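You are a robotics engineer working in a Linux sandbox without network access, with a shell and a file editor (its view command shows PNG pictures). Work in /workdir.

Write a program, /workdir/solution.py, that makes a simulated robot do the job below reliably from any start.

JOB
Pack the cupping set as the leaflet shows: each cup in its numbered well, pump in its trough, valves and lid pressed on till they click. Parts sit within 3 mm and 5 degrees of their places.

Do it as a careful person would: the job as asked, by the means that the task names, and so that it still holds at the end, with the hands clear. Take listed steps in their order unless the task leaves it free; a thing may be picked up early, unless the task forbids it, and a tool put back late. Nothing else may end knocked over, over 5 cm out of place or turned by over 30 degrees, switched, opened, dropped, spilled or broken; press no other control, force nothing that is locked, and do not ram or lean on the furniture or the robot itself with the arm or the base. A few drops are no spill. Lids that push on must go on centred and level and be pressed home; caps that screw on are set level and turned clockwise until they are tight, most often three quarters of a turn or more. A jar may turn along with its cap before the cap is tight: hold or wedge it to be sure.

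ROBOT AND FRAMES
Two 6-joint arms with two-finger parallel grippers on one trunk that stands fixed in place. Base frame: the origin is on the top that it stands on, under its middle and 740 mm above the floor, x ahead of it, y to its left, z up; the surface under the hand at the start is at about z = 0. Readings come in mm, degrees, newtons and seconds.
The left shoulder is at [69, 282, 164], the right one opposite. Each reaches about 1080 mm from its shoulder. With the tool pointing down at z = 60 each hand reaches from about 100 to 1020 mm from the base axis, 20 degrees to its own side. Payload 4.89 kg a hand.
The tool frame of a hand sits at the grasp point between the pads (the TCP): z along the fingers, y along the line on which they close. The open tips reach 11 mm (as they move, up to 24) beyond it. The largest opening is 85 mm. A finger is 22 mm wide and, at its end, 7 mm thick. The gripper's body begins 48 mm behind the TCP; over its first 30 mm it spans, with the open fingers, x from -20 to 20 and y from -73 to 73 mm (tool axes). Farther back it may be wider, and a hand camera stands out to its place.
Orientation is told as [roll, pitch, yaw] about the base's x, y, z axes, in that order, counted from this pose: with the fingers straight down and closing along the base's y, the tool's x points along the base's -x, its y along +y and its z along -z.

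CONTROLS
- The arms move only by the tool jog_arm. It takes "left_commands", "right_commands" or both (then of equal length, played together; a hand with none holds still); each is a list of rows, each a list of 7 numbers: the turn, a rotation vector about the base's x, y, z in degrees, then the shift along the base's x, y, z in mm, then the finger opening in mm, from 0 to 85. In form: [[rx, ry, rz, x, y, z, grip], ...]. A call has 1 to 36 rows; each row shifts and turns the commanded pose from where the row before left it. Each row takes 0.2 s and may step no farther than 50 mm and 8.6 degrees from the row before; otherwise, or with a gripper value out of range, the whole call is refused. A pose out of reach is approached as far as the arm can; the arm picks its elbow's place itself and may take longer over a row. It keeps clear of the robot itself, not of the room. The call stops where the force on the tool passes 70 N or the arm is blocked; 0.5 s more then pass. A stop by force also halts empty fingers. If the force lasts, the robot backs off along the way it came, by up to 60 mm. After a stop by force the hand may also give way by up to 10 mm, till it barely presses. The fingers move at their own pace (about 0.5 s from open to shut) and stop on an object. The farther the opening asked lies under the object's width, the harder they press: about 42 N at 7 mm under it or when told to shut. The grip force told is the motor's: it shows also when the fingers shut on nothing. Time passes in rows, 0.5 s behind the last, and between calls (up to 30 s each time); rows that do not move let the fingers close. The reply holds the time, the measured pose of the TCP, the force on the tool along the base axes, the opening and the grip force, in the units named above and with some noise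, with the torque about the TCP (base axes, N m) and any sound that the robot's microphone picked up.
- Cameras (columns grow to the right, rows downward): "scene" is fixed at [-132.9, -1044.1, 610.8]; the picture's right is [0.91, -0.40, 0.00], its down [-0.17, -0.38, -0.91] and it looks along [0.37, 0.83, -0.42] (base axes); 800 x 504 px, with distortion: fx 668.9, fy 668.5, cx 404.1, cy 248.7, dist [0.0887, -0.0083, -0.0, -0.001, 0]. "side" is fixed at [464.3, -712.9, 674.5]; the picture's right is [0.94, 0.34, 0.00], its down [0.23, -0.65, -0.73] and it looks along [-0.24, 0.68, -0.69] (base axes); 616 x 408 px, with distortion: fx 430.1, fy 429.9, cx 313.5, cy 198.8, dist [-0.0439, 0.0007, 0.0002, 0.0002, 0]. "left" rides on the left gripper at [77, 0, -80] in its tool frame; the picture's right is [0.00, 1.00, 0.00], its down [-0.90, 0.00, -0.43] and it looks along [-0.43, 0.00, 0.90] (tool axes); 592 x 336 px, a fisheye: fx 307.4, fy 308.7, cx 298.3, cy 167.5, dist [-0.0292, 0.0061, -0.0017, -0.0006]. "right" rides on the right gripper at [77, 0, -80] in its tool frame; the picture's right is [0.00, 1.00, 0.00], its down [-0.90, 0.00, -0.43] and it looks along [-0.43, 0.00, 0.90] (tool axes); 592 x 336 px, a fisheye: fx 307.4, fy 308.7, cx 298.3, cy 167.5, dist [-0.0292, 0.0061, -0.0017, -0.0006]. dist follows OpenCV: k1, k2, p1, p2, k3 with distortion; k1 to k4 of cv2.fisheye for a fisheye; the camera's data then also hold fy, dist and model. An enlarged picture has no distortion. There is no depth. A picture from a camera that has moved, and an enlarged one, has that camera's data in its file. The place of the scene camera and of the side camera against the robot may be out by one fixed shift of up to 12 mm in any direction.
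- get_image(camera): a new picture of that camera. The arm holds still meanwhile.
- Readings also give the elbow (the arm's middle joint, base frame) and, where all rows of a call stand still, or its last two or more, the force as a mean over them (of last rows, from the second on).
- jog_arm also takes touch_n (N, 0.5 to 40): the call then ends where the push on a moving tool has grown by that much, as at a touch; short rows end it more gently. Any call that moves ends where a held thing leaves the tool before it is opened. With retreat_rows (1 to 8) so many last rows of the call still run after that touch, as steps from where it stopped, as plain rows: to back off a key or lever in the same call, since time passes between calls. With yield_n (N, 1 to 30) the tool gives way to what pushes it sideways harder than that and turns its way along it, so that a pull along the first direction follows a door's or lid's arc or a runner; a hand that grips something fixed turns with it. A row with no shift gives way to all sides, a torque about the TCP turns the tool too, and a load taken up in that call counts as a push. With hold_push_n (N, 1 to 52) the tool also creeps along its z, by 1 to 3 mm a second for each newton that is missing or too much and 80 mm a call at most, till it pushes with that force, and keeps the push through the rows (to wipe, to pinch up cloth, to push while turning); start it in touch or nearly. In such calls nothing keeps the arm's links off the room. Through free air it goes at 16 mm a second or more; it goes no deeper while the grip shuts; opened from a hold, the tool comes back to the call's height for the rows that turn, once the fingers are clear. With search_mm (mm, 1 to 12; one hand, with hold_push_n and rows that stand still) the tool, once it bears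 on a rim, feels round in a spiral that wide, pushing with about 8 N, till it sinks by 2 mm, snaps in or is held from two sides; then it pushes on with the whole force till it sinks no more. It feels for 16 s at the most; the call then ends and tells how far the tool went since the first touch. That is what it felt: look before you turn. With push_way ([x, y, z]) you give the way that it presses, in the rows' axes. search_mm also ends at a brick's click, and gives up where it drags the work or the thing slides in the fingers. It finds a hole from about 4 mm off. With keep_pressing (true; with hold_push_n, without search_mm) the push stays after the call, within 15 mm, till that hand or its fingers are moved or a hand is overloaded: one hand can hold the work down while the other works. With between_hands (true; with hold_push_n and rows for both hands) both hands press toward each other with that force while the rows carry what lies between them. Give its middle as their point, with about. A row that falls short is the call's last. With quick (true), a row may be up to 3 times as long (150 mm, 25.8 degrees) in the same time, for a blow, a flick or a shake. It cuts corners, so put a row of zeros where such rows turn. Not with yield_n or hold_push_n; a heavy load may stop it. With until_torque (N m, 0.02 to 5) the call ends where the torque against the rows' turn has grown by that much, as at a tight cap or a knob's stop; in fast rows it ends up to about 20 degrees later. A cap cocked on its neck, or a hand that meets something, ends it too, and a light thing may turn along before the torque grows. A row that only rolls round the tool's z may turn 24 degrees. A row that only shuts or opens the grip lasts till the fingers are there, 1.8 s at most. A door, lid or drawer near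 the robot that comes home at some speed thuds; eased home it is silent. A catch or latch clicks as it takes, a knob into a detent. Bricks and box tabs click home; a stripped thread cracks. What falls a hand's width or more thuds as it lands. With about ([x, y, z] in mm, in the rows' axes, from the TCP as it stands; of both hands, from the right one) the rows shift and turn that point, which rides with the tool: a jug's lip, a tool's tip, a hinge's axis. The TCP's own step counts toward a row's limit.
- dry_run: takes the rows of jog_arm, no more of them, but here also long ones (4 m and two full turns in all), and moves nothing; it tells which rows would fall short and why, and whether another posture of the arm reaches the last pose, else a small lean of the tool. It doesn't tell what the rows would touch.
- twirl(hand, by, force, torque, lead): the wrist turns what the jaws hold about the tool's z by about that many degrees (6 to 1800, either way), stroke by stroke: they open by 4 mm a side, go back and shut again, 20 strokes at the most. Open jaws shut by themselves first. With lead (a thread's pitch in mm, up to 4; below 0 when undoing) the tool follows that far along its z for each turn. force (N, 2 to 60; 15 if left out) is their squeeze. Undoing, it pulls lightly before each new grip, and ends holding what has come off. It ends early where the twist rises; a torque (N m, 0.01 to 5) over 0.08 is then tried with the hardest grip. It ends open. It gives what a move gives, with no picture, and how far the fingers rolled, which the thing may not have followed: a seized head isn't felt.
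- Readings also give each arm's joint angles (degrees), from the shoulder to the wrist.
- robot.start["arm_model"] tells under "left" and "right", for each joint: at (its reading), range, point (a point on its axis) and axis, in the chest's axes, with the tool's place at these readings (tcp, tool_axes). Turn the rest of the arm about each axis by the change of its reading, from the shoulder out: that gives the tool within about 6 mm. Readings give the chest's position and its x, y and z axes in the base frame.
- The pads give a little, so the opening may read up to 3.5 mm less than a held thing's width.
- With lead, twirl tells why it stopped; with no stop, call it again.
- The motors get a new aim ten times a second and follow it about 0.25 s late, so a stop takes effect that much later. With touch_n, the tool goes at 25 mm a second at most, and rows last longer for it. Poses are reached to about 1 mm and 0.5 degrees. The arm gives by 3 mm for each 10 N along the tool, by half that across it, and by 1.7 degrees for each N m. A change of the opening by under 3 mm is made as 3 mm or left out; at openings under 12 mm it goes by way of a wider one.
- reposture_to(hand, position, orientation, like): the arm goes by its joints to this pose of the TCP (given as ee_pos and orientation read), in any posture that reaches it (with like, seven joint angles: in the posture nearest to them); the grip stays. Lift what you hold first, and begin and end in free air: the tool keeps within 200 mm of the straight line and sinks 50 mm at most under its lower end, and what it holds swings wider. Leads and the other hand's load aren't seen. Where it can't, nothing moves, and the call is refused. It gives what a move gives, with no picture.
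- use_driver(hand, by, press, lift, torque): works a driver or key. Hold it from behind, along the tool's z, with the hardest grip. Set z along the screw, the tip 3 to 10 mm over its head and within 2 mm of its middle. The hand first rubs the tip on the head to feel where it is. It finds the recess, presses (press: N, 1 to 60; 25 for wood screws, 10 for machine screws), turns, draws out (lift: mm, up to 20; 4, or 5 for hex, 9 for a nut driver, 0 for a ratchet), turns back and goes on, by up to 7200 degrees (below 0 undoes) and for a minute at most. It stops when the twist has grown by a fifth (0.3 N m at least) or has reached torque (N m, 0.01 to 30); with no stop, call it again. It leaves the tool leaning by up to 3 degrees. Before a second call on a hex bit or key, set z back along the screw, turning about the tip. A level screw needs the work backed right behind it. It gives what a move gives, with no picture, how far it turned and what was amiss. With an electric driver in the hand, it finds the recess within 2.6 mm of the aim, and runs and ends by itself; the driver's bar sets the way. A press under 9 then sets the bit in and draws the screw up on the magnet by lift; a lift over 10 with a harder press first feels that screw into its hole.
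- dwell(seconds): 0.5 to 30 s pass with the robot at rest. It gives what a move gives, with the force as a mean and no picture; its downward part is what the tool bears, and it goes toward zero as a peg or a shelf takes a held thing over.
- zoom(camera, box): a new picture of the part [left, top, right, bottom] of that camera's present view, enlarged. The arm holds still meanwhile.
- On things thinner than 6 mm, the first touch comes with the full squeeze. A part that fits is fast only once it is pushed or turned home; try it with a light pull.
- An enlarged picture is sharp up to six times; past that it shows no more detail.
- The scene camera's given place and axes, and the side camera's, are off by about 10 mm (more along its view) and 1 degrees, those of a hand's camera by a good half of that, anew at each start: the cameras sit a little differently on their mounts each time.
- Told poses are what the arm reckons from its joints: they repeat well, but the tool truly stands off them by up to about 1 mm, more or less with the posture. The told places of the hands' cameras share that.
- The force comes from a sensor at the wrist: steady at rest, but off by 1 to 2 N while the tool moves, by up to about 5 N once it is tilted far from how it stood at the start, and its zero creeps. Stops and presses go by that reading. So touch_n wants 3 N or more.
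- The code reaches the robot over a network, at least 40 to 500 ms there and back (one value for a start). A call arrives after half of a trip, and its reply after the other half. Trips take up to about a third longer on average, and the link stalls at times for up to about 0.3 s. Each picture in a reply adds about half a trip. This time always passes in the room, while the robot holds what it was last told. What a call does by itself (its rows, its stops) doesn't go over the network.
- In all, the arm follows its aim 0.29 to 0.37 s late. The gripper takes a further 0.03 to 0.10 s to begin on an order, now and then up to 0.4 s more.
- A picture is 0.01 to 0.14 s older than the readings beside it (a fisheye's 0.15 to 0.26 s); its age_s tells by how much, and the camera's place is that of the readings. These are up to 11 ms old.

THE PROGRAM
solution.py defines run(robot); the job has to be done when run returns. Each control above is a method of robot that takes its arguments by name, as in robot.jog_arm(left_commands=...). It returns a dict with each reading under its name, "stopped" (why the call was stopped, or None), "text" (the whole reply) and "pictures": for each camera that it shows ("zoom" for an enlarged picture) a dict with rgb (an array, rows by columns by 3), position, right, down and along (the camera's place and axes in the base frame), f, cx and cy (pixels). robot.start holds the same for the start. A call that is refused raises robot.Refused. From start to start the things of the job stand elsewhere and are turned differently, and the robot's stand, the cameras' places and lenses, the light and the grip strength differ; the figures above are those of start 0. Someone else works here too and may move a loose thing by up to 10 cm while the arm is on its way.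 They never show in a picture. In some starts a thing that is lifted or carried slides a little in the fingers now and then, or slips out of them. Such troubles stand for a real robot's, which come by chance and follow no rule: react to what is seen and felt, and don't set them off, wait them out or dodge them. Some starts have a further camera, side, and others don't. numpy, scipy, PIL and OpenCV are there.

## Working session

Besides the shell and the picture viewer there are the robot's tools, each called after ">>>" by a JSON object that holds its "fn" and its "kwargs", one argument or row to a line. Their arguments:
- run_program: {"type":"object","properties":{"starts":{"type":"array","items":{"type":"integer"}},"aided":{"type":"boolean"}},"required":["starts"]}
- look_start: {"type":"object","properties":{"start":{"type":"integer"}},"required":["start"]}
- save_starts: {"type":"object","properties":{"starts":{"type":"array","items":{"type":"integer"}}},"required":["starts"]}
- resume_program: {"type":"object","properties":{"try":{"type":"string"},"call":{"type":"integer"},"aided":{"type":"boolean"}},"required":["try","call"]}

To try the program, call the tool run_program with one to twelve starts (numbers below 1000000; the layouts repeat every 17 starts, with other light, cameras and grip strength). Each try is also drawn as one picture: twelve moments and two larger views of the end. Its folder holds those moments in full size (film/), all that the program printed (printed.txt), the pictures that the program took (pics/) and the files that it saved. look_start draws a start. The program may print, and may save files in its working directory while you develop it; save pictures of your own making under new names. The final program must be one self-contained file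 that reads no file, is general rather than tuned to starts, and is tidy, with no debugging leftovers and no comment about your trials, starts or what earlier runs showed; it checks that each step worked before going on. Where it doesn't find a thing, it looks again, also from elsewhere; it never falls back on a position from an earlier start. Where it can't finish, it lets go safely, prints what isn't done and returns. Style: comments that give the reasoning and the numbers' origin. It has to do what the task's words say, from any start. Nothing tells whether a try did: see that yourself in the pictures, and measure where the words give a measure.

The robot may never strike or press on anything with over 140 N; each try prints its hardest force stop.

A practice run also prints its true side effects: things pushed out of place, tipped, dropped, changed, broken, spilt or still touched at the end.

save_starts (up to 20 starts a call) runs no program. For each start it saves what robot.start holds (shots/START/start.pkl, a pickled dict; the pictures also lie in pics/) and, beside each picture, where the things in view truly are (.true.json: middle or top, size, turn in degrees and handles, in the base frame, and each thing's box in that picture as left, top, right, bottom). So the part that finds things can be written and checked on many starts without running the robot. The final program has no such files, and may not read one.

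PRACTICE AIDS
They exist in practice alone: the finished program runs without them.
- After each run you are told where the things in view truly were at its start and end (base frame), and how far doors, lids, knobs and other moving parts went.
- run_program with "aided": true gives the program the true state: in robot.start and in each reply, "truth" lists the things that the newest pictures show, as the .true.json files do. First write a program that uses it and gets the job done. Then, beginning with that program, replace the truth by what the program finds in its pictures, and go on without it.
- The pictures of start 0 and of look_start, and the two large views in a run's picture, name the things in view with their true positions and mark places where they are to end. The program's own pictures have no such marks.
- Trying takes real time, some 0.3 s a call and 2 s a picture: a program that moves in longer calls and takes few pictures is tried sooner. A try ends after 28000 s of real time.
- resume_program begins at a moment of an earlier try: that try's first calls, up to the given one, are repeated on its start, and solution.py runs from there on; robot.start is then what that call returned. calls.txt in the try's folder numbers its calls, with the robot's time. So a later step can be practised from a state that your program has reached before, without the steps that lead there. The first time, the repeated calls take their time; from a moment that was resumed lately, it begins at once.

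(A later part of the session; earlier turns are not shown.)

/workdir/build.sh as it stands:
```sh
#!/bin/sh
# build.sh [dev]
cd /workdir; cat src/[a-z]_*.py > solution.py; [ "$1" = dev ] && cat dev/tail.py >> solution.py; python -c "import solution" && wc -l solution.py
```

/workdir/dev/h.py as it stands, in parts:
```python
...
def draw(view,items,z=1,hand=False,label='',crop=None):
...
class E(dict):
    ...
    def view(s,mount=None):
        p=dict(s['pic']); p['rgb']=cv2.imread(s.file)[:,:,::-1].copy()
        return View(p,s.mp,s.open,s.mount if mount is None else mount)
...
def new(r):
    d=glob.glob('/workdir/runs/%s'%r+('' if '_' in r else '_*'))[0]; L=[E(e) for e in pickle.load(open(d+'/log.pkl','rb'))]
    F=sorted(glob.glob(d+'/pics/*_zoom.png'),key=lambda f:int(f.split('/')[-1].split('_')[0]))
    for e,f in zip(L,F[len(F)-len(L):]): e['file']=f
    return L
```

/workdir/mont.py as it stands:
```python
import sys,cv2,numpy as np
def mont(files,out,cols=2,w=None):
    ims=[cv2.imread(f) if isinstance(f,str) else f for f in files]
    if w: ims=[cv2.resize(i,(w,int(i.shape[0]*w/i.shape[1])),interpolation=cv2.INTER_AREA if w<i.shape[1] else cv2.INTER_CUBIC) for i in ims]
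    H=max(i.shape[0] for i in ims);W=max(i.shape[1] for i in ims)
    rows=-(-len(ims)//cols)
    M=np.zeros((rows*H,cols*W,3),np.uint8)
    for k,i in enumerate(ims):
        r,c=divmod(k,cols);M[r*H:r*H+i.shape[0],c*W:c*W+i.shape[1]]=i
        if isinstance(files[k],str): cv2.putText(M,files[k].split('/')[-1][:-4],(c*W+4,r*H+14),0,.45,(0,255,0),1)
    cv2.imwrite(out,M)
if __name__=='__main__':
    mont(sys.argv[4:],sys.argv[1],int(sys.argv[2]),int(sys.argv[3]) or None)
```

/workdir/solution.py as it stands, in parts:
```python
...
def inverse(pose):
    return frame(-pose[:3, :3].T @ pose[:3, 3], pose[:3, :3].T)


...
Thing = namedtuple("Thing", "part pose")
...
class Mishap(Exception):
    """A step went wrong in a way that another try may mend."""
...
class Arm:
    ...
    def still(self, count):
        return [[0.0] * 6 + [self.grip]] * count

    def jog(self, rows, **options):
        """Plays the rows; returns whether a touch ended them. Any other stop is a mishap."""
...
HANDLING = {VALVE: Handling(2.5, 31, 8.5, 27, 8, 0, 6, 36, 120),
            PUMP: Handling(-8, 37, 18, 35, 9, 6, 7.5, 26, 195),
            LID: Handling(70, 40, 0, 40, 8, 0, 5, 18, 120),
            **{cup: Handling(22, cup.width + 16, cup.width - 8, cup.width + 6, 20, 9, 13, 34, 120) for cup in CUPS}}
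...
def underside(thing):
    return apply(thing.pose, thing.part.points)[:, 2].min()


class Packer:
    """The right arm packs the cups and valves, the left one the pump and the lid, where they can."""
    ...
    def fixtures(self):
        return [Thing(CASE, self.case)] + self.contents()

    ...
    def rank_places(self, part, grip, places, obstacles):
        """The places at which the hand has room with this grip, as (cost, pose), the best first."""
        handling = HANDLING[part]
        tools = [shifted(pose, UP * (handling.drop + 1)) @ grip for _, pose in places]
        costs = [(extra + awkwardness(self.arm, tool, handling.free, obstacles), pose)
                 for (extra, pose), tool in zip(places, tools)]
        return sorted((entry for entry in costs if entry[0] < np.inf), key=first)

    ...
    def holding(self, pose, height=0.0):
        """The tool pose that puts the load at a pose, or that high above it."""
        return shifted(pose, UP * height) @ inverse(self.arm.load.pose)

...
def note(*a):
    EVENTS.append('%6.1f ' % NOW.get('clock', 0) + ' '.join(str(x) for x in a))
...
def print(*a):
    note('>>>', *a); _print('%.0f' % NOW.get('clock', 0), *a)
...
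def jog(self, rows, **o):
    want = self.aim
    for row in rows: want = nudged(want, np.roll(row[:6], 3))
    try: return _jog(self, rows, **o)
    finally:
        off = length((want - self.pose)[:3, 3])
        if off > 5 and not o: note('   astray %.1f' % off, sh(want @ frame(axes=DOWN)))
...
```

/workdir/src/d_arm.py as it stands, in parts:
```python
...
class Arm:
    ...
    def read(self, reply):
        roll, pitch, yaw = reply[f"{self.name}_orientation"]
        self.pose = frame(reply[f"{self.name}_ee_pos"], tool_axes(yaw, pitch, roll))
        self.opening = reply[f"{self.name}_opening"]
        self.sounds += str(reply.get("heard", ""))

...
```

```bash
cd /workdir; cat > dev/drop.py <<'EOF'


# ---- injected drops
_carry = Packer.carry
DROP = {}
def carry(self, places):
    arm = self.arm; part = arm.load.part
    if not DROP:
        rng = DROP['rng'] = np.random.default_rng(int(abs(arm.robot.start['pictures']['left']['rgb'].astype(int).sum())))
        DROP['seats'] = set(rng.choice(5, 2, replace=False)) | {5 + rng.integers(5)} | {10 + rng.integers(2)}
        note('drops planned', DROP['seats'])
    n = len(self.packed)
    if n in DROP['seats']:
        DROP['seats'].discard(n); rng = DROP['rng']
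        pose = self.rank_places(part, inverse(arm.load.pose), places, self.fixtures() + self.loose)[0][1]
        above = self.holding(pose, HANDLING[part].lift - underside(Thing(part, pose)))
        rows = arm.rows([above]); k = int(rng.uniform(0, 0.75) * len(rows))
        rows = rows[:k + 2]
        for r in rows[k:]: r[6] = min(85.0, part.width + 14.0)
        arm.grip = rows[-1][6]; arm.load = None
        arm.jog(rows + arm.still(5))
        print('INJECTED DROP of', part.name, 'at', arm.pose[:3, 3])
        raise Mishap(f'the {part.name} left the fingers')
    return _carry(self, places)
Packer.carry = carry
EOF
./build.sh dev; cat dev/drop.py >> solution.py; python -c "import solution"
```

```text
1569 solution.py
```

>>> {"fn": "run_program", "kwargs": {
  "starts": [31,18,5,9,12,7],
  "aided": true
}}

```text
start 31: the program ran to its end; ended at 540 s after 204 calls; force stops 0; side effects: none; picture: runs/029_start31/film.png
truly, at the start (base frame, mm): cupping case middle [247.0, -58.0, 17.0], turned 96.0 degrees; largest suction cup middle [442.0, -446.0, 36.0], turned -86.0 degrees; large suction cup middle [431.0, -286.0, 36.0], turned -86.0 degrees; middle suction cup middle [355.0, -417.0, 36.0], turned -86.0 degrees; small suction cup middle [442.0, -366.0, 36.0], turned -86.0 degrees; smallest suction cup middle [353.0, -316.0, 36.0], turned -86.0 degrees; hand suction pump middle [270.0, 249.0, 18.0], turned -90.0 degrees; yellow valve middle [251.0, -286.0, 15.0], turned 94.0 degrees; yellow valve middle [254.0, -332.0, 15.0], turned 94.0 degrees; yellow valve middle [257.0, -378.0, 15.0], turned 94.0 degrees; yellow valve middle [260.0, -424.0, 15.0], turned 94.0 degrees; yellow valve middle [263.0, -470.0, 15.0], turned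 94.0 degrees; cupping case lid middle [410.0, 245.0, 62.0], turned -90.0 degrees; cupping set leaflet middle [630.0, -40.0, 133.0], turned -90.0 degrees; black pump tray middle [355.0, 245.0, 7.0], turned -90.0 degrees; black cupping tray middle [342.0, -372.0, 6.0], turned -86.0 degrees
truly, at the end (base frame, mm): cupping case middle [247.0, -58.0, 17.0], turned 96.0 degrees; largest suction cup middle [220.0, -149.0, 38.0], turned -84.0 degrees; large suction cup middle [407.0, -334.0, 31.0], turned 154.0 degrees; middle suction cup middle [355.0, -417.0, 36.0], turned -86.0 degrees; small suction cup middle [442.0, -367.0, 36.0], turned -86.0 degrees; smallest suction cup middle [348.0, -328.0, 36.0], turned -84.0 degrees; hand suction pump middle [270.0, 249.0, 18.0], turned -90.0 degrees; yellow valve middle [251.0, -286.0, 15.0], turned 94.0 degrees; yellow valve middle [254.0, -332.0, 15.0], turned 94.0 degrees; yellow valve middle [257.0, -378.0, 15.0], turned 94.0 degrees; yellow valve middle [260.0, -424.0, 15.0], turned 94.0 degrees; yellow valve middle [263.0, -470.0, 15.0], turned 94.0 degrees; cupping case lid middle [410.0, 245.0, 62.0], turned -90.0 degrees
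166 Setback: the cup 2 is no longer under the fingers.
234 INJECTED DROP of cup 2 at [ 321.1 -200.2  163.4]
234 Setback: the cup 2 left the fingers.
258 Setback: the right hand has no room to grip the cup 2.
310 Setback: the left hand has no room to grip the cup 2.
364 Setback: the right hand has no room to grip the cup 2.
417 Setback: the left hand has no room to grip the cup 2.
470 Setback: the right hand has no room to grip the cup 2.
522 Setback: the left hand has no room to grip the cup 2.
522 Not finished: a step failed again and again. Still to pack: cup 2, cup 3, cup 4, cup 5, valve 1, valve 2, valve 3, valve 4, valve 5, pump, lid.

start 18: the program ran to its end; ended at 1164 s after 548 calls; force stops 0; side effects: none; picture: runs/029_start18/film.png
truly, at the start (base frame, mm): cupping case middle [258.0, 98.0, 17.0], turned -30.0 degrees; largest suction cup middle [380.0, -323.0, 36.0], turned -103.0 degrees; large suction cup middle [416.0, -168.0, 36.0], turned -103.0 degrees; middle suction cup middle [305.0, -270.0, 36.0], turned -103.0 degrees; small suction cup middle [403.0, -247.0, 36.0], turned -103.0 degrees; smallest suction cup middle [333.0, -174.0, 36.0], turned -103.0 degrees; hand suction pump middle [184.0, 371.0, 14.0], turned -87.0 degrees; yellow valve middle [244.0, -115.0, 15.0], turned 77.0 degrees; yellow valve middle [233.0, -160.0, 15.0], turned 77.0 degrees; yellow valve middle [223.0, -204.0, 15.0], turned 77.0 degrees; yellow valve middle [212.0, -249.0, 15.0], turned 77.0 degrees; yellow valve middle [202.0, -294.0, 15.0], turned 77.0 degrees; cupping case lid middle [421.0, 398.0, 62.0], turned -91.0 degrees; black pump tray middle [366.0, 399.0, 7.0], turned -91.0 degrees; cupping set leaflet middle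 [634.0, 98.0, 133.0], turned -90.0 degrees; black cupping tray middle [306.0, -224.0, 6.0], turned -103.0 degrees
truly, at the end (base frame, mm): cupping case middle [258.0, 98.0, 17.0], turned -30.0 degrees; largest suction cup middle [202.0, 174.0, 38.0], turned -107.0 degrees; large suction cup middle [261.0, 139.0, 38.0], turned -18.0 degrees; middle suction cup middle [314.0, 106.0, 38.0], turned -119.0 degrees; small suction cup middle [362.0, 79.0, 38.0], turned -147.0 degrees; smallest suction cup middle [326.0, 17.0, 38.0], turned -81.0 degrees; hand suction pump middle [184.0, 371.0, 14.0], turned -87.0 degrees; yellow valve middle [202.0, 174.0, 73.0], turned 44.0 degrees; yellow valve middle [261.0, 139.0, 73.0], turned 76.0 degrees; yellow valve middle [314.0, 106.0, 73.0], turned 77.0 degrees; yellow valve middle [362.0, 79.0, 73.0], turned 77.0 degrees; yellow valve middle [185.0, 36.0, 7.0], turned 55.0 degrees; cupping case lid middle [421.0, 398.0, 62.0], turned -91.0 degrees
166 INJECTED DROP of cup 2 at [279.4  99.5 163.9]
166 Setback: the cup 2 left the fingers.
432 INJECTED DROP of cup 5 at [329.  -97.5 165.9]
432 Setback: the cup 5 left the fingers.
781 INJECTED DROP of valve at [311.7 -19.1 149.6]
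781 Setback: the valve left the fingers.
801 Setback: the right hand has no room to grip the valve.
865 Setback: the left hand has no room to grip the valve.
932 Setback: the right hand has no room to grip the valve.
988 Setback: the left hand has no room to grip the valve.
1039 Setback: the right hand has no room to grip the valve.
1100 Setback: the left hand has no room to grip the valve.
1147 Setback: the right hand has no room to grip the valve.
1147 Not finished: a step failed again and again. Still to pack: valve 5, pump, lid.

start 5: the program ran to its end; ended at 2697 s after 1605 calls; force stops 0; side effects: none; picture: runs/029_start5/film.png
truly, at the start (base frame, mm): cupping case middle [322.0, 28.0, 17.0], turned -8.0 degrees; largest suction cup middle [402.0, -350.0, 36.0], turned -98.0 degrees; large suction cup middle [423.0, -192.0, 36.0], turned -98.0 degrees; middle suction cup middle [322.0, -304.0, 36.0], turned -98.0 degrees; small suction cup middle [417.0, -272.0, 36.0], turned -98.0 degrees; smallest suction cup middle [340.0, -206.0, 36.0], turned -98.0 degrees; hand suction pump middle [271.0, 379.0, 18.0], turned -77.0 degrees; yellow valve middle [246.0, -156.0, 15.0], turned 82.0 degrees; yellow valve middle [240.0, -201.0, 15.0], turned 82.0 degrees; yellow valve middle [234.0, -247.0, 15.0], turned 82.0 degrees; yellow valve middle [228.0, -293.0, 15.0], turned 82.0 degrees; yellow valve middle [222.0, -338.0, 15.0], turned 82.0 degrees; cupping case lid middle [481.0, 428.0, 57.0], turned 177.0 degrees; cupping set leaflet middle [635.0, 40.0, 133.0], turned -90.0 degrees; black pump tray middle [363.0, 359.0, 7.0], turned -94.0 degrees; black cupping tray middle [318.0, -258.0, 6.0], turned -98.0 degrees
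truly, at the end (base frame, mm): cupping case middle [322.0, 27.0, 17.0], turned -7.0 degrees; largest suction cup middle [240.0, 74.0, 38.0], turned -92.0 degrees; large suction cup middle [308.0, 66.0, 38.0], turned -92.0 degrees; middle suction cup middle [370.0, 57.0, 38.0], turned 39.0 degrees; small suction cup middle [425.0, 49.0, 38.0], turned -60.0 degrees; smallest suction cup middle [416.0, -21.0, 38.0], turned -90.0 degrees; hand suction pump middle [271.0, 379.0, 18.0], turned -77.0 degrees; yellow valve middle [240.0, 74.0, 73.0], turned 90.0 degrees; yellow valve middle [308.0, 66.0, 73.0], turned 75.0 degrees; yellow valve middle [218.0, -338.0, 11.0], turned 25.0 degrees; yellow valve middle [425.0, 49.0, 73.0], turned -6.0 degrees; yellow valve middle [370.0, 57.0, 73.0], turned 90.0 degrees; cupping case lid middle [481.0, 428.0, 57.0], turned 177.0 degrees
195 INJECTED DROP of cup 3 at [ 343.5 -143.3  164.7]
195 Setback: the cup 3 left the fingers.
213 Setback: the right hand has no room to grip the cup 3.
416 INJECTED DROP of cup 4 at [420.4 -69.6 165.6]
416 Setback: the cup 4 left the fingers.
457 Setback: stopped in row 22 (right hand): the arm was blocked (hand on something outside); the commanded pose is now the measured one.
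481 Setback: stopped in row 21 (right hand): the arm was blocked; the commanded pose is now the measured one.
746 INJECTED DROP of valve at [351.2  23.3 148.7]
746 Setback: the valve left the fingers.
810 Setback: the valve is not under the fingers.
1172 Setback: the valve is no longer under the fingers.
1215 Setback: the valve is no longer under the fingers.
1250 Setback: the right hand has no room to grip the valve.
1460 Setback: the valve does not go in.
1747 Setback: the valve is never where it was last seen.
2061 Setback: the valve is never where it was last seen.
2374 Setback: the valve is never where it was last seen.
2689 Setback: the valve is never where it was last seen.
2689 Not finished: a step failed again and again. Still to pack: valve 5, pump, lid.

start 9: the program ran to its end; ended at 1083 s after 604 calls; force stops 0; side effects: none; picture: runs/029_start9/film.png
truly, at the start (base frame, mm): cupping case middle [281.0, 38.0, 17.0], turned 20.0 degrees; largest suction cup middle [402.0, -397.0, 36.0], turned -106.0 degrees; large suction cup middle [445.0, -243.0, 36.0], turned -106.0 degrees; middle suction cup middle [330.0, -340.0, 36.0], turned -106.0 degrees; small suction cup middle [428.0, -321.0, 36.0], turned -106.0 degrees; smallest suction cup middle [361.0, -245.0, 36.0], turned -106.0 degrees; hand suction pump middle [279.0, 344.0, 18.0], turned -93.0 degrees; yellow valve middle [275.0, -183.0, 15.0], turned 74.0 degrees; yellow valve middle [262.0, -227.0, 15.0], turned 74.0 degrees; yellow valve middle [250.0, -271.0, 15.0], turned 74.0 degrees; yellow valve middle [238.0, -316.0, 15.0], turned 74.0 degrees; yellow valve middle [225.0, -360.0, 15.0], turned 74.0 degrees; cupping case lid middle [419.0, 332.0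, 62.0], turned -93.0 degrees; cupping set leaflet middle [634.0, 0.0, 133.0], turned -90.0 degrees; black pump tray middle [364.0, 335.0, 7.0], turned -93.0 degrees; black cupping tray middle [332.0, -294.0, 6.0], turned -106.0 degrees
truly, at the end (base frame, mm): cupping case middle [281.0, 38.0, 17.0], turned 20.0 degrees; largest suction cup middle [187.0, 41.0, 38.0], turned -111.0 degrees; large suction cup middle [251.0, 67.0, 38.0], turned -110.0 degrees; middle suction cup middle [310.0, 89.0, 38.0], turned -69.0 degrees; small suction cup middle [362.0, 106.0, 38.0], turned 113.0 degrees; smallest suction cup middle [386.0, 40.0, 38.0], turned -69.0 degrees; hand suction pump middle [265.0, -11.0, 31.0], turned 21.0 degrees; yellow valve middle [187.0, 41.0, 73.0], turned 80.0 degrees; yellow valve middle [251.0, 67.0, 73.0], turned 80.0 degrees; yellow valve middle [310.0, 89.0, 73.0], turned 80.0 degrees; yellow valve middle [362.0, 106.0, 73.0], turned 72.0 degrees; yellow valve middle [386.0, 40.0, 73.0], turned -127.0 degrees; cupping case lid middle [281.0, 38.0, 74.0], turned -160.0 degrees
151 INJECTED DROP of cup 2 at [ 401.4 -173.7  162.7]
151 Setback: the cup 2 left the fingers.
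305 INJECTED DROP of cup 4 at [ 411.2 -207.2  165.3]
305 Setback: the cup 4 left the fingers.
684 INJECTED DROP of valve at [372.    4.1 148.5]
684 Setback: the valve left the fingers.
983 INJECTED DROP of lid at [336.2 202.4 214.5]
983 Setback: the lid left the fingers.
1074 The cupping set is packed.

start 12: the program ran to its end; ended at 669 s after 270 calls; force stops 0; side effects: none; picture: runs/029_start12/film.png
truly, at the start (base frame, mm): cupping case middle [346.0, -58.0, 17.0], turned -18.0 degrees; largest suction cup middle [406.0, -463.0, 36.0], turned -90.0 degrees; large suction cup middle [406.0, -303.0, 36.0], turned -90.0 degrees; middle suction cup middle [321.0, -428.0, 36.0], turned -90.0 degrees; small suction cup middle [411.0, -383.0, 36.0], turned -90.0 degrees; smallest suction cup middle [326.0, -328.0, 36.0], turned -90.0 degrees; hand suction pump middle [181.0, 249.0, 14.0], turned -80.0 degrees; yellow valve middle [226.0, -291.0, 15.0], turned 90.0 degrees; yellow valve middle [226.0, -337.0, 15.0], turned 90.0 degrees; yellow valve middle [226.0, -383.0, 15.0], turned 90.0 degrees; yellow valve middle [226.0, -429.0, 15.0], turned 90.0 degrees; yellow valve middle [226.0, -475.0, 15.0], turned 90.0 degrees; cupping case lid middle [506.0, 300.0, 59.0], turned -166.0 degrees; cupping set leaflet middle [630.0, -149.0, 133.0], turned -91.0 degrees; black cupping tray middle [311.0, -383.0, 6.0], turned -90.0 degrees; black pump tray middle [371.0, 238.0, 7.0], turned -89.0 degrees
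truly, at the end (base frame, mm): cupping case middle [346.0, -58.0, 17.0], turned -18.0 degrees; largest suction cup middle [273.0, 3.0, 38.0], turned -93.0 degrees; large suction cup middle [289.0, -315.0, 29.0], turned -55.0 degrees; middle suction cup middle [321.0, -428.0, 36.0], turned -90.0 degrees; small suction cup middle [411.0, -383.0, 36.0], turned -90.0 degrees; smallest suction cup middle [324.0, -341.0, 36.0], turned -76.0 degrees; hand suction pump middle [181.0, 249.0, 14.0], turned -80.0 degrees; yellow valve middle [226.0, -291.0, 15.0], turned 90.0 degrees; yellow valve middle [226.0, -337.0, 15.0], turned 90.0 degrees; yellow valve middle [226.0, -383.0, 15.0], turned 90.0 degrees; yellow valve middle [226.0, -429.0, 15.0], turned 90.0 degrees; yellow valve middle [226.0, -475.0, 15.0], turned 90.0 degrees; cupping case lid middle [506.0, 300.0, 59.0], turned -166.0 degrees
176 INJECTED DROP of cup 2 at [357.7 -99.2 163.4]
176 Setback: the cup 2 left the fingers.
231 Setback: the right hand has no room to grip the cup 2.
289 Setback: the left hand has no room to grip the cup 2.
374 Setback: the right hand has no room to grip the cup 2.
431 Setback: the left hand has no room to grip the cup 2.
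517 Setback: the right hand has no room to grip the cup 2.
580 Setback: the left hand has no room to grip the cup 2.
648 Setback: the right hand has no room to grip the cup 2.
648 Not finished: a step failed again and again. Still to pack: cup 2, cup 3, cup 4, cup 5, valve 1, valve 2, valve 3, valve 4, valve 5, pump, lid.

start 7: the program ran to its end; ended at 1887 s after 571 calls; force stops 0; side effects: none; picture: runs/029_start7/film.png
truly, at the start (base frame, mm): cupping case middle [349.0, 21.0, 17.0], turned -18.0 degrees; largest suction cup middle [411.0, -355.0, 36.0], turned -89.0 degrees; large suction cup middle [408.0, -195.0, 36.0], turned -89.0 degrees; middle suction cup middle [325.0, -321.0, 36.0], turned -89.0 degrees; small suction cup middle [415.0, -275.0, 36.0], turned -89.0 degrees; smallest suction cup middle [329.0, -221.0, 36.0], turned -89.0 degrees; hand suction pump middle [255.0, 353.0, 18.0], turned -113.0 degrees; yellow valve middle [228.0, -186.0, 15.0], turned 91.0 degrees; yellow valve middle [229.0, -232.0, 15.0], turned 91.0 degrees; yellow valve middle [230.0, -278.0, 15.0], turned 91.0 degrees; yellow valve middle [230.0, -324.0, 15.0], turned 91.0 degrees; yellow valve middle [231.0, -370.0, 15.0], turned 91.0 degrees; cupping case lid middle [478.0, 378.0, 60.0], turned 169.0 degrees; cupping set leaflet middle [628.0, -35.0, 133.0], turned -89.0 degrees; black cupping tray middle [315.0, -276.0, 6.0], turned -89.0 degrees; black pump tray middle [353.0, 355.0, 7.0], turned -91.0 degrees
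truly, at the end (base frame, mm): cupping case middle [349.0, 20.0, 17.0], turned -18.0 degrees; largest suction cup middle [276.0, 81.0, 38.0], turned -103.0 degrees; large suction cup middle [433.0, -45.0, 45.0], turned -139.0 degrees; middle suction cup middle [325.0, -321.0, 36.0], turned -89.0 degrees; small suction cup middle [415.0, -275.0, 36.0], turned -89.0 degrees; smallest suction cup middle [329.0, -221.0, 36.0], turned -89.0 degrees; hand suction pump middle [255.0, 353.0, 18.0], turned -113.0 degrees; yellow valve middle [228.0, -186.0, 15.0], turned 91.0 degrees; yellow valve middle [229.0, -232.0, 15.0], turned 91.0 degrees; yellow valve middle [230.0, -278.0, 15.0], turned 91.0 degrees; yellow valve middle [230.0, -324.0, 15.0], turned 91.0 degrees; yellow valve middle [231.0, -370.0, 15.0], turned 91.0 degrees; cupping case lid middle [478.0, 378.0, 60.0], turned 169.0 degrees
150 INJECTED DROP of cup 2 at [352.5  16.8 163.2]
150 Setback: the cup 2 left the fingers.
380 Setback: the right hand has no room to grip the cup 2.
716 Setback: the left hand has no room to grip the cup 2.
862 Setback: the right hand has no room to grip the cup 2.
997 Setback: the left hand has no room to grip the cup 2.
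1283 Setback: the cup 2 is never where it was last seen.
1548 Setback: the cup 2 is never where it was last seen.
1863 Setback: the cup 2 is never where it was last seen.
1863 Not finished: a step failed again and again. Still to pack: cup 2, cup 3, cup 4, cup 5, valve 1, valve 2, valve 3, valve 4, valve 5, pump, lid.
```

```bash
cd /workdir; for s in 31 12; do echo == $s; grep -v "^ *[0-9.]* dry" runs/029_start$s/events.txt | cut -c1-170 | awk '/INJECTED/{f=1} f' | head -14; done; echo == 18;  grep -v "^ *[0-9.]* dry" runs/029_start18/events.txt | cut -c1-170 | awk '/INJECTED DROP of valve/{f=1} f' | head -14; echo == 7;  grep -v "^ *[0-9.]* dry" runs/029_start7/events.txt | cut -c1-170 | awk '/INJECTED/{f=1} f' | head -70
```

```text
== 31
 234.2 >>> INJECTED DROP of cup 2 at [ 321.1 -200.2  163.4]
 234.2 >>> Setback: the cup 2 left the fingers.
 238.8 pic 26 #113 sweep/overlook [206.9 -91.8 170.2  58.    0.2]
 238.8    see_case s0.97 [247.6 -57.9   0.   95.5   0. ] err [0.6 0.1 0. ] yaw 95.5/96 tilt 0.0/0
 238.8    sits False s0.17 [ 0.4  0.1 -0. ] err [-193.   253.8    7. ] yaw 95.6/154 tilt 0.2/142
 246.0 pic 27 #116 sweep/overlook [ 220.8  -69.9  170.  -121.7    0.1]
 246.0    see_case s0.98 [247.6 -58.2   0.   95.5   0. ] err [ 0.6 -0.2  0. ] yaw 95.5/96 tilt 0.0/0
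 246.0    sits False s0.19 [-0.3 -0.1  0. ] err [-193.6  253.3    7. ] yaw 95.5/154 tilt 0.2/142
 251.1 pic 28 #119 sweep/overlook [203.  -73.6 170.5 -31.9   0.1]
 251.1    see_case s0.98 [247.5 -57.9   0.   95.5   0. ] err [0.5 0.1 0. ] yaw 95.5/96 tilt 0.0/0
 251.1    sits False s0.17 [-0.6  0.4  0. ] err [-194.2  254.2    7. ] yaw 95.4/154 tilt 0.3/142
 257.9 pic 29 #122 sweep/overlook [ 370.5 -349.9  329.9  135.     0.2]
 257.9    see_loose v(257,-378) v(254,-332) v(260,-424) v(263,-470) v(251,-287) c2(407,-335) c3(355,-417)
 257.9 >>> Setback: the right hand has no room to grip the cup 2.
== 12
 176.2 >>> INJECTED DROP of cup 2 at [357.7 -99.2 163.4]
 176.2 >>> Setback: the cup 2 left the fingers.
 180.0 pic 24 #105 sweep/overlook [336.4  -5.8 170.  -80.5   0. ]
 180.0    see_case s0.99 [346.6 -58.    0.  -17.5   0. ] err [ 0.6  0.  -0. ] yaw -17.5/-18 tilt 0.0/0
 180.0    sits False s0.18 [ 0.5 -0.2  0.1] err [ 50.9 296.8   9.1] yaw -17.4/-55 tilt 0.2/90
 186.3 pic 25 #108 sweep/overlook [341.1 -30.7 170.1  99.7   0.3]
 186.3    see_case s0.98 [346.7 -57.9   0.  -17.5   0. ] err [0.7 0.1 0. ] yaw -17.5/-18 tilt 0.0/0
 186.3    sits False s0.26 [-0.1  1.1  0.2] err [ 50.5 298.2   9.2] yaw -17.2/-55 tilt 0.4/90
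 190.4 pic 26 #111 sweep/overlook [ 351.8  -16.1  169.9 -170.1    0.2]
 190.4    see_case s1.00 [346.6 -57.9   0.  -17.5   0. ] err [ 0.6  0.1 -0. ] yaw -17.5/-18 tilt 0.0/0
 190.4    sits False s0.18 [-0.3  0.   0.1] err [ 49.7 297.3   9.1] yaw -17.5/-55 tilt 0.6/90
 193.9 pic 27 #114 sweep/overlook [ 369.4 -349.6  330.3  135.2    0.1]
 193.9    see_loose v(226,-383) v(226,-475) v(226,-338) v(226,-291) v(226,-429) c2(289,-315)
 214.6 pic 28 #118 pack/pick [ 432.6 -211.8  146.7   36.9   57.2]
== 18
 780.7 >>> INJECTED DROP of valve at [311.7 -19.1 149.6]
 780.7 >>> Setback: the valve left the fingers.
 784.8 pic 75 #425 sweep/overlook [315.6   7.6 169.6  44.4   0.2]
 784.8    see_case s0.98 [258.3  97.8   0.  -30.5   0. ] err [ 0.3 -0.2  0. ] yaw -30.5/-30 tilt 0.0/0
 784.8    sits False s0.06 [ 2.1 -1.8  0. ] err [-34.6 -64.3   0. ] yaw -30.5/77 tilt 0.1/0
 790.7 pic 76 #429 sweep/overlook [324.3  29.9 169.7 -90.4   0.2]
 790.7    see_case s0.99 [258.   97.6   0.  -30.4   0. ] err [-0.  -0.4 -0. ] yaw -30.4/-30 tilt 0.0/0
 790.7    sits False s0.33 [ 2.2 -2.5  0.1] err [-34.6 -65.    0.1] yaw -30.4/77 tilt 0.1/0
 794.2 pic 77 #432 sweep/overlook [315.4  26.4 170.2 -45.4   0.2]
 794.2    see_case s0.98 [258.2  97.8   0.  -30.5   0. ] err [ 0.2 -0.2  0. ] yaw -30.5/-30 tilt 0.0/0
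 794.2    sits False s0.11 [ 0.9 -0.7  0.1] err [-35.9 -63.1   0.1] yaw -30.5/77 tilt 0.0/0
 801.0 pic 78 #435 sweep/overlook [ 369.1 -349.6  330.   134.8    0.4]
 801.0    see_loose v(185,37)
 801.0 >>> Setback: the right hand has no room to grip the valve.
== 7
 150.5 >>> INJECTED DROP of cup 2 at [352.5  16.8 163.2]
 150.5 >>> Setback: the cup 2 left the fingers.
 153.7 pic 22 #101 sweep/overlook [345.9  47.8 169.8 107.9   0. ]
 153.7    see_case s0.98 [349.   20.2   0.  -17.6   0. ] err [ 0.   0.2 -0. ] yaw -17.6/-18 tilt 0.0/0
 153.7    sits False s0.27 [-0.3 -0.9  0.1] err [-91.5 104.1  -6.9] yaw -17.6/-139 tilt 0.4/122
 159.7 pic 23 #104 sweep/overlook [337.6  72.5 170.3 -72.    0.2]
 159.7    see_case s0.91 [349.   20.    0.  -17.6   0. ] err [ 0.  0. -0.] yaw -17.6/-18 tilt 0.0/0
 159.7    sits False s0.11 [-0.6  1.   0. ] err [-91.8 106.1  -7. ] yaw -17.6/-139 tilt 0.0/122
 163.5 pic 24 #107 sweep/overlook [330.   55.8 170.   17.8   0.1]
 163.5    see_case s0.92 [349.2  20.3   0.  -17.6   0. ] err [0.2 0.3 0. ] yaw -17.6/-18 tilt 0.0/0
 163.5    sits False s0.14 [-0.1 -0.3  0.1] err [-91.2 105.   -6.9] yaw -17.8/-139 tilt 0.1/122
 167.9 pic 25 #110 sweep/overlook [ 370.  -349.9  329.9  135.2    0.2]
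 167.9    see_loose v(231,-324) v(232,-370) v(231,-277) v(230,-231) v(229,-185) c5(330,-221) c3(326,-322) c4(415,-275)
 184.2 pic 26 #113 sweep/overlook [ 320.2 -180.3  329.6   89.9    0.1]
 184.2    see_loose v(229,-231) v(229,-186) v(230,-277) c2(432,-46) v(231,-324) v(232,-370) c3(326,-322)
 203.7 pic 27 #117 pack/pick [343.2 -48.3 171.7   2.6  39.2]
 203.7    see_loose v(229,-231) v(229,-186) v(230,-277) v(231,-324) v(232,-370) c3(326,-322)
 221.9 pic 28 #120 sweep/overlook [ 370.2 -350.1  330.   134.8    0.2]
 221.9    see_loose v(231,-369) v(231,-324) v(230,-277) v(230,-231) v(229,-185) c5(330,-221) c4(415,-276) c3(327,-321) c2(432,-56)
 235.1 pic 29 #124 pack/pick [273.5  10.3 175.7 156.8  56.3]
 235.1    see_loose c5(328,-223) c4(414,-275) v(231,-369) v(231,-324) v(230,-277) v(230,-231) v(229,-185) c3(327,-321)
 251.1 pic 30 #127 sweep/overlook [ 369.8 -349.8  329.8  135.1    0.3]
 251.1    see_loose v(231,-324) v(232,-369) v(230,-278) v(230,-231) v(229,-185) c3(327,-321) c4(415,-275) c2(443,-40)
 268.1 pic 31 #131 pack/pick [442.8 -40.2 170.7 134.7   0.2]
 268.1    see_loose v(231,-324) v(232,-369) v(230,-278) v(230,-231) v(229,-185) c3(327,-321) c4(415,-275)
 285.4 pic 32 #134 sweep/overlook [ 369.8 -349.9  329.9  135.2    0.1]
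 285.4    see_loose v(231,-323) v(232,-370) v(230,-277) v(229,-231) v(229,-185) c5(330,-221) c4(415,-275) c3(327,-322) c2(443,-43)
 302.8 pic 33 #138 pack/pick [443.  -43.3 173.4 135.7   0.2]
 302.8    see_loose v(231,-323) v(232,-370) v(230,-277) v(229,-231) v(229,-185) c5(330,-221) c4(415,-275) c3(327,-322)
 319.0 pic 34 #141 sweep/overlook [ 369.5 -349.9  330.2  135.3    0. ]
 319.0    see_loose v(231,-324) v(231,-369) v(230,-278) v(229,-231) v(228,-185) c5(329,-221) c4(414,-275) c3(326,-321) c2(435,-52)
 334.6 pic 35 #145 pack/pick [342.3 130.5 176.3 111.7  61.6]
 334.6    see_loose v(228,-233) v(228,-186) v(229,-278) v(230,-370) c4(414,-273) c3(325,-321) c2(429,-41) v(231,-324)
 356.1 pic 36 #151 pack/pick [405.6  49.4 169.1 -77.6  37.7]
 356.1    see_loose c5(328,-223) c4(414,-274) c2(433,-45) c3(325,-321)
 379.6 pic 37 #156 pack/pick [362.8 150.8 174.3 115.4  61.8]
 379.6    see_loose v(228,-187) v(229,-233) c4(414,-273) c3(324,-324) c2(440,-89)
 379.6 >>> Setback: the right hand has no room to grip the cup 2.
 404.6    park right [ 429.7 -215.2  949.8] [24.5, -11.3, 0.0, 57.7, 136.1, 114.6, 0.0]
 411.0 pic 38 #165 sweep/overlook [328.2  60.4 169.8   0.    0.2]
 411.0    see_case s0.91 [349.4  19.8   0.  -17.8   0. ] err [ 0.4 -0.2  0. ] yaw -17.8/-18 tilt 0.0/0
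 411.0    sits False s0.34 [1.2 0.3 0.2] err [-89.7 105.4  -6.8] yaw -17.9/-139 tilt 0.4/122
 417.0 pic 39 #168 sweep/overlook [354.4  60.3 170.3 179.8   0.2]
 417.0    see_case s0.94 [349.2  20.    0.  -17.8   0. ] err [ 0.2 -0.   0. ] yaw -17.8/-18 tilt 0.0/0
 417.0    sits False s0.24 [-2.1  1.   0. ] err [-92.7 106.   -7. ] yaw -17.8/-139 tilt 0.4/122
 425.2 pic 40 #171 sweep/overlook [342.   47.6 169.8  89.9   0.1]
 425.2    see_case s0.92 [349.5  19.9   0.  -17.9   0. ] err [ 0.5 -0.1  0. ] yaw -17.9/-18 tilt 0.0/0
 425.2    sits False s0.26 [0.8 0.8 0. ] err [-89.8 105.9  -7. ] yaw -17.8/-139 tilt 0.2/122
 431.2 pic 41 #174 sweep/overlook [ 319.3 -229.4  330.2  -90.3    0.1]
 431.2    see_loose v(231,-369) v(231,-323) v(229,-185) v(230,-231) v(230,-277) c4(414,-275) c3(326,-321) c5(329,-221)
 440.4 pic 42 #177 sweep/overlook [319.6 -39.3 329.6 -90.2   0.1]
 440.4    see_loose v(228,-185) v(229,-232) v(229,-277) v(230,-370) v(229,-323) c4(414,-275) c3(324,-321) c5(329,-220)
 457.6 pic 43 #190 sweep/overlook [ 269.4 -349.7  329.6   44.8    0.2]
 457.6    see_loose v(232,-370) v(230,-186) v(230,-232) v(231,-278) v(231,-324) c4(415,-277) c4(326,-322) c2(427,-59)
 471.2 pic 44 #194 pack/pick [340.9 -66.7 175.2   5.6  38.2]
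 471.2    see_loose v(232,-370) v(230,-186) v(230,-232) v(231,-278) v(231,-324) c4(415,-277) c4(326,-322)
 486.7 pic 45 #197 sweep/overlook [ 319.6 -228.6  329.4  -90.     0.1]
 486.7    see_loose v(231,-369) v(230,-323) v(230,-231) v(229,-185) v(230,-277) c4(414,-275) c3(326,-321) c5(329,-221)
 497.4 pic 46 #200 sweep/overlook [319.9 -39.5 329.8 -90.    0.1]
 497.4    see_loose v(229,-277) v(229,-232) v(229,-324) v(230,-370) v(228,-185) c3(324,-321) c4(413,-275) c5(328,-221)
 517.1 pic 47 #213 sweep/overlook [ 269.4 -350.1  329.7   44.8    0.3]
 517.1    see_loose v(232,-370) v(230,-186) v(230,-232) v(231,-278) v(231,-324) c4(415,-277) c5(330,-222) c3(326,-323) c2(425,-61)
 533.2 pic 48 #217 pack/pick [339.6 -70.2 177.5   6.2  38.3]
 533.2    see_loose v(232,-370) v(230,-186) v(230,-232) v(231,-278) v(231,-324) c4(415,-277) c5(330,-222) c3(326,-323)
 551.8 pic 49 #220 sweep/overlook [ 319.7 -228.9  329.5  -90.1    0.1]
 551.8    see_loose v(231,-370) v(230,-324) v(230,-232) v(230,-277) v(230,-186) c4(414,-275) c3(326,-321) c5(329,-221)
 563.2 pic 50 #223 sweep/overlook [319.7 -38.9 329.5 -90.1   0.1]
 563.2    see_loose v(229,-278) v(229,-324) v(230,-370) v(228,-231) v(228,-185) c3(324,-321) c5(328,-221) c4(414,-275)
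 582.5 pic 51 #236 sweep/overlook [ 269.3 -349.3  330.4   44.7    0.3]
 582.5    see_loose v(232,-369) v(230,-185) v(231,-324) v(230,-232) v(230,-278) c4(416,-276) c4(327,-322) c2(427,-58)
```

```bash
cd /workdir; cat > dev/t20.py <<'EOF'
exec(open('/workdir/dev/h.py').read())
ims=[]
for r,i in (('029_start31',29),('029_start12',27),('029_start18',78),('029_start7',26),('029_start7',25),('029_start12',-1)):
    e=new(r)[i]; v=e.view(); ims.append(cv2.resize(draw(v,[],label=f'{r} {i}'),(592,592)))
cv2.imwrite('/workdir/view/a.png',np.vstack([np.hstack(ims[:3]),np.hstack(ims[3:])]))
EOF
python dev/t20.py; grep -v "^ *[0-9.]* dry" runs/029_start12/events.txt | cut -c1-170 | awk '/INJECTED/{f=1} f' | sed -n 14,20p;  grep -v "^ *[0-9.]* dry" runs/029_start5/events.txt | cut -c1-170 | awk '/INJECTED DROP of cup 4/{f=1} f' | grep -v "see_case\|sits F" | head -30
```

```text
 214.6 pic 28 #118 pack/pick [ 432.6 -211.8  146.7   36.9   57.2]
 214.6    see_loose v(226,-291) v(226,-429) v(226,-384) v(226,-476) c3(321,-428) c5(324,-342) c4(411,-382) c2(280,-322)
 230.6 pic 29 #122 pack/pick [ 299.1 -316.3  160.3   14.4   10.1]
 230.6    see_loose v(226,-291) v(226,-476) v(226,-337) v(226,-430) v(226,-383) c3(321,-428) c5(323,-341) c2(289,-315) c4(411,-382)
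 230.6 >>> Setback: the right hand has no room to grip the cup 2.
 242.0    park right [ 429.8 -215.   950.4] [24.2, -11.4, 0.0, 57.8, 136.4, 114.1, 0.1]
 249.1 pic 30 #131 sweep/overlook [326.  -18.5 170.1  -0.1   0.1]
 416.2 >>> INJECTED DROP of cup 4 at [420.4 -69.6 165.6]
 416.2 >>> Setback: the cup 4 left the fingers.
 419.5 pic 50 #266 sweep/overlook [411.3  52.4 170.7  -4.3   0. ]
 425.4 pic 51 #269 sweep/overlook [437.2  49.9 170.2 175.8   0.2]
 433.6 pic 52 #272 sweep/overlook [425.3  63.9 170.2 -94.3   0.1]
 440.7 pic 53 #275 sweep/overlook [ 369.6 -349.5  330.1  135.1    0.1]
 440.7    see_loose v(222,-338) v(177,-312) v(240,-201) v(205,-227) v(246,-156) c5(340,-204) c4(333,-315)
 457.1 #278 jog_arm stopped in row 22 (right hand): the arm was blocked (hand on something outside); the commanded pose is now the measured one None
 457.1 >>> Setback: stopped in row 22 (right hand): the arm was blocked (hand on something outside); the commanded pose is now the measured one.
 461.6 pic 54 #282 sweep/overlook [413.4  42.8 170.6  33.8   0.2]
 467.5 pic 55 #285 sweep/overlook [ 435.2   56.9  169.7 -146.6    0.3]
 475.6 pic 56 #288 sweep/overlook [417.5  60.9 169.9 -56.4   0.2]
 480.7 #291 jog_arm stopped in row 21 (right hand): the arm was blocked; the commanded pose is now the measured one None
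 480.7 >>> Setback: stopped in row 21 (right hand): the arm was blocked; the commanded pose is now the measured one.
 485.2 pic 57 #295 sweep/overlook [413.9  43.2 170.3  31.7   0.2]
 491.1 pic 58 #298 sweep/overlook [ 436.2   57.3  169.9 -148.2    0.4]
 499.2 pic 59 #301 sweep/overlook [418.4  60.8 170.  -57.9   0.4]
 504.5 pic 60 #305 pack/pick [ 483.6 -218.8  143.3   32.8   56.5]
 504.5    see_loose v(221,-339) v(177,-313) v(245,-156) v(204,-228) v(239,-202) c4(333,-314) c5(341,-204)
 518.4 pic 61 #308 grasp/reach_round [ 388.  -282.7   70.1   28.5   55.6]
 523.2    reach_round s0.00 err [0.4 0.4 0.2] yaw -27.4/-60 tilt 89.7/90 tool [ 340.6 -309.4   33.4   29.1   54.7]
 527.7    grasp cup 4 open 40.0 held [14.6  0.  39.1]
 539.2    feel_to touch z 5.0
 548.6 pic 62 #325 pack/pick [ 415.5 -271.5  160.3   61.     0.3]
 548.6    see_loose c5(341,-205) c4(415,-273) v(221,-339) v(177,-313) v(245,-156) v(204,-228) v(239,-202)
 559.5 pic 63 #328 grasp/reach_round [ 415.3 -272.5  107.    60.     0.2]
 563.9    reach_round s0.00 err [-0.8 -0.5  1.1] yaw 0.2/8 tilt 0.3/0 tool [ 415.3 -272.5   50.1   60.2    0.3]
 568.4    grasp cup 4 open 40.0 held [ 0.6  0.  45.1]
 571.4 pic 64 #336 pack/insert [425.8  50.3 165.1  -7.7   0.5]
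 571.4    see_load s0.70 [ 0.4  0.1 44.8] pitch 0.6 err [-0.8  0.5  1.3] yaw -67.6/-60 tilt 1.4/0 moved [-0.6 -0.3  1. ]
```

View /workdir/view/a.png

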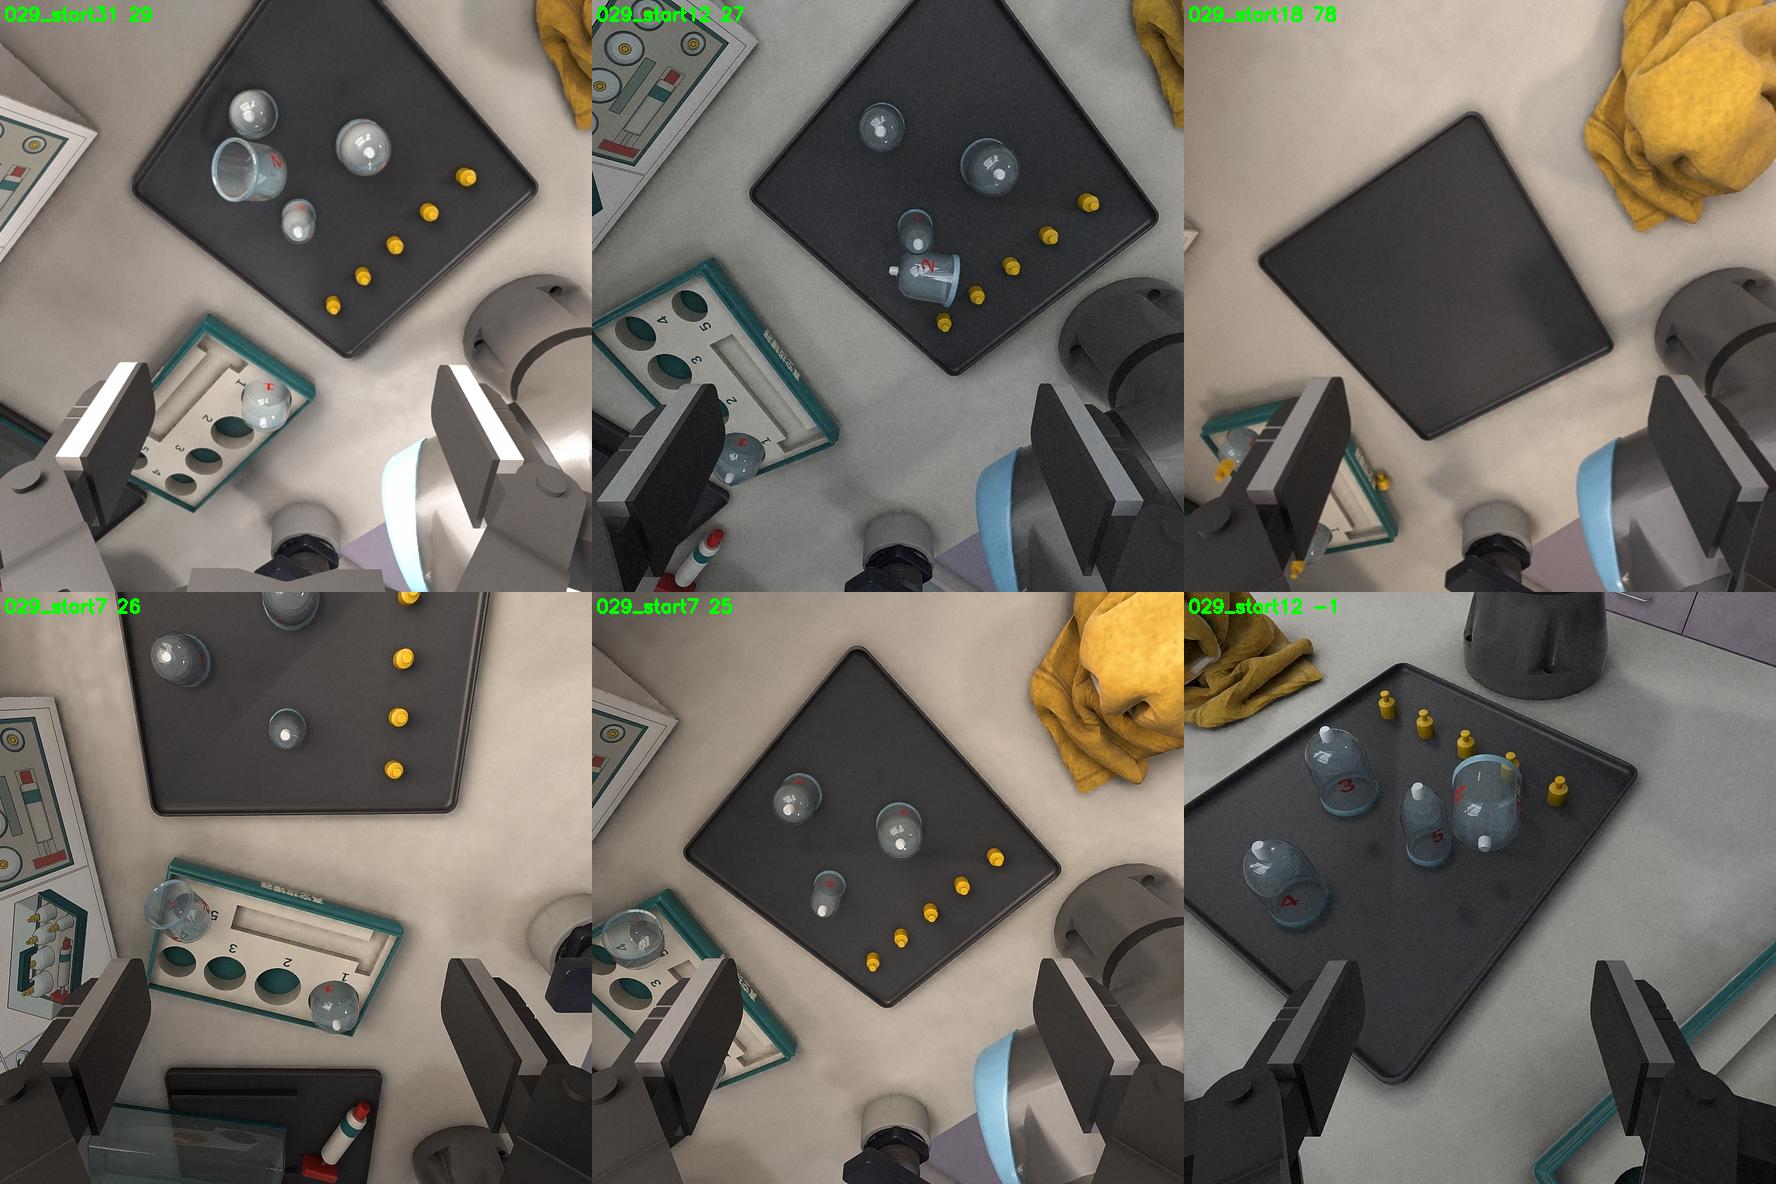

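```bash
cd /workdir; ls runs | head -60 | tr '\n' ' '; ls view | head -50 | tr '\n' ' '; ls dev; ls runs/001*/pics runs/002*/pics | head -60
```

```text
002_start10 003_start0 004_start0 005_start0 006_start0 007_start0 008_start0 009_start0 010_start0 011_start0 012_start0 013_start0 015_start0 016_start0 017_start1 017_start2 018_start1 019_start1 020_start1 021_start0 021_start1 021_start3 021_start7 022_start18 022_start19 022_start20 022_start21 022_start22 022_start23 022_start25 022_start26 022_start27 022_start28 022_start29 022_start7 023_start18 023_start20 024_start1 024_start12 024_start2 025_start1 025_start20 025_start3 026_start4 026_start9 027_start30 027_start31 027_start32 027_start33 027_start34 027_start35 027_start36 027_start46 028_start20 028_start32 028_start34 028_start36 029_start12 029_start18 029_start31 a.png b.png scenes0.png scenes1.png scenes2.png a1.py
a2.py
a3.py
a4.py
a5.py
a6.py
ba0.py
drop.py
e1.py
e10.py
e2.py
e3.py
e4.py
e5.py
e6.py
e7.py
e8.py
e9.py
finds.pkl
h.py
lib0.py
lib1.py
ov.py
show.py
slides.py
src_v1
sweep.py
t1.py
t10.py
t11.py
t12.py
t13.py
t14.py
t15.py
t16.py
t17.py
t18.py
t19.py
t2.py
t20.py
t21.py
t22.py
t23.py
t24.py
t25.py
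t26.py
t27.py
t3.py
t4.py
t5.py
t6.py
t7.py
t8.py
t9.py
tail.py
runs/002_start10/pics:
000_left.json
000_left.png
000_right.json
000_right.png
000_scene.json
000_scene.png
000_side.json
000_side.png
001_zoom.json
001_zoom.png
002_zoom.json
002_zoom.png
003_zoom.json
003_zoom.png
004_zoom.json
004_zoom.png
005_zoom.json
005_zoom.png
006_zoom.json
006_zoom.png
007_zoom.json
007_zoom.png
010_left.json
010_left.png
011_zoom.json
011_zoom.png
012_zoom.json
012_zoom.pngls: cannot access 'runs/001*/pics': No such file or directory
```

```bash
cd /workdir; python - <<'EOF'
import glob,cv2,numpy as np
F=sorted(glob.glob('runs/002_start10/pics/*_zoom.png'))[:12]
ims=[cv2.resize(cv2.imread(f),(400,300)) for f in F]
while len(ims)%4: ims.append(ims[0]*0)
cv2.imwrite('view/a.png',np.vstack([np.hstack(ims[i:i+4]) for i in range(0,len(ims),4)])); print(F)
EOF
```

```text
['runs/002_start10/pics/001_zoom.png', 'runs/002_start10/pics/002_zoom.png', 'runs/002_start10/pics/003_zoom.png', 'runs/002_start10/pics/004_zoom.png', 'runs/002_start10/pics/005_zoom.png', 'runs/002_start10/pics/006_zoom.png', 'runs/002_start10/pics/007_zoom.png', 'runs/002_start10/pics/011_zoom.png', 'runs/002_start10/pics/012_zoom.png']
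```

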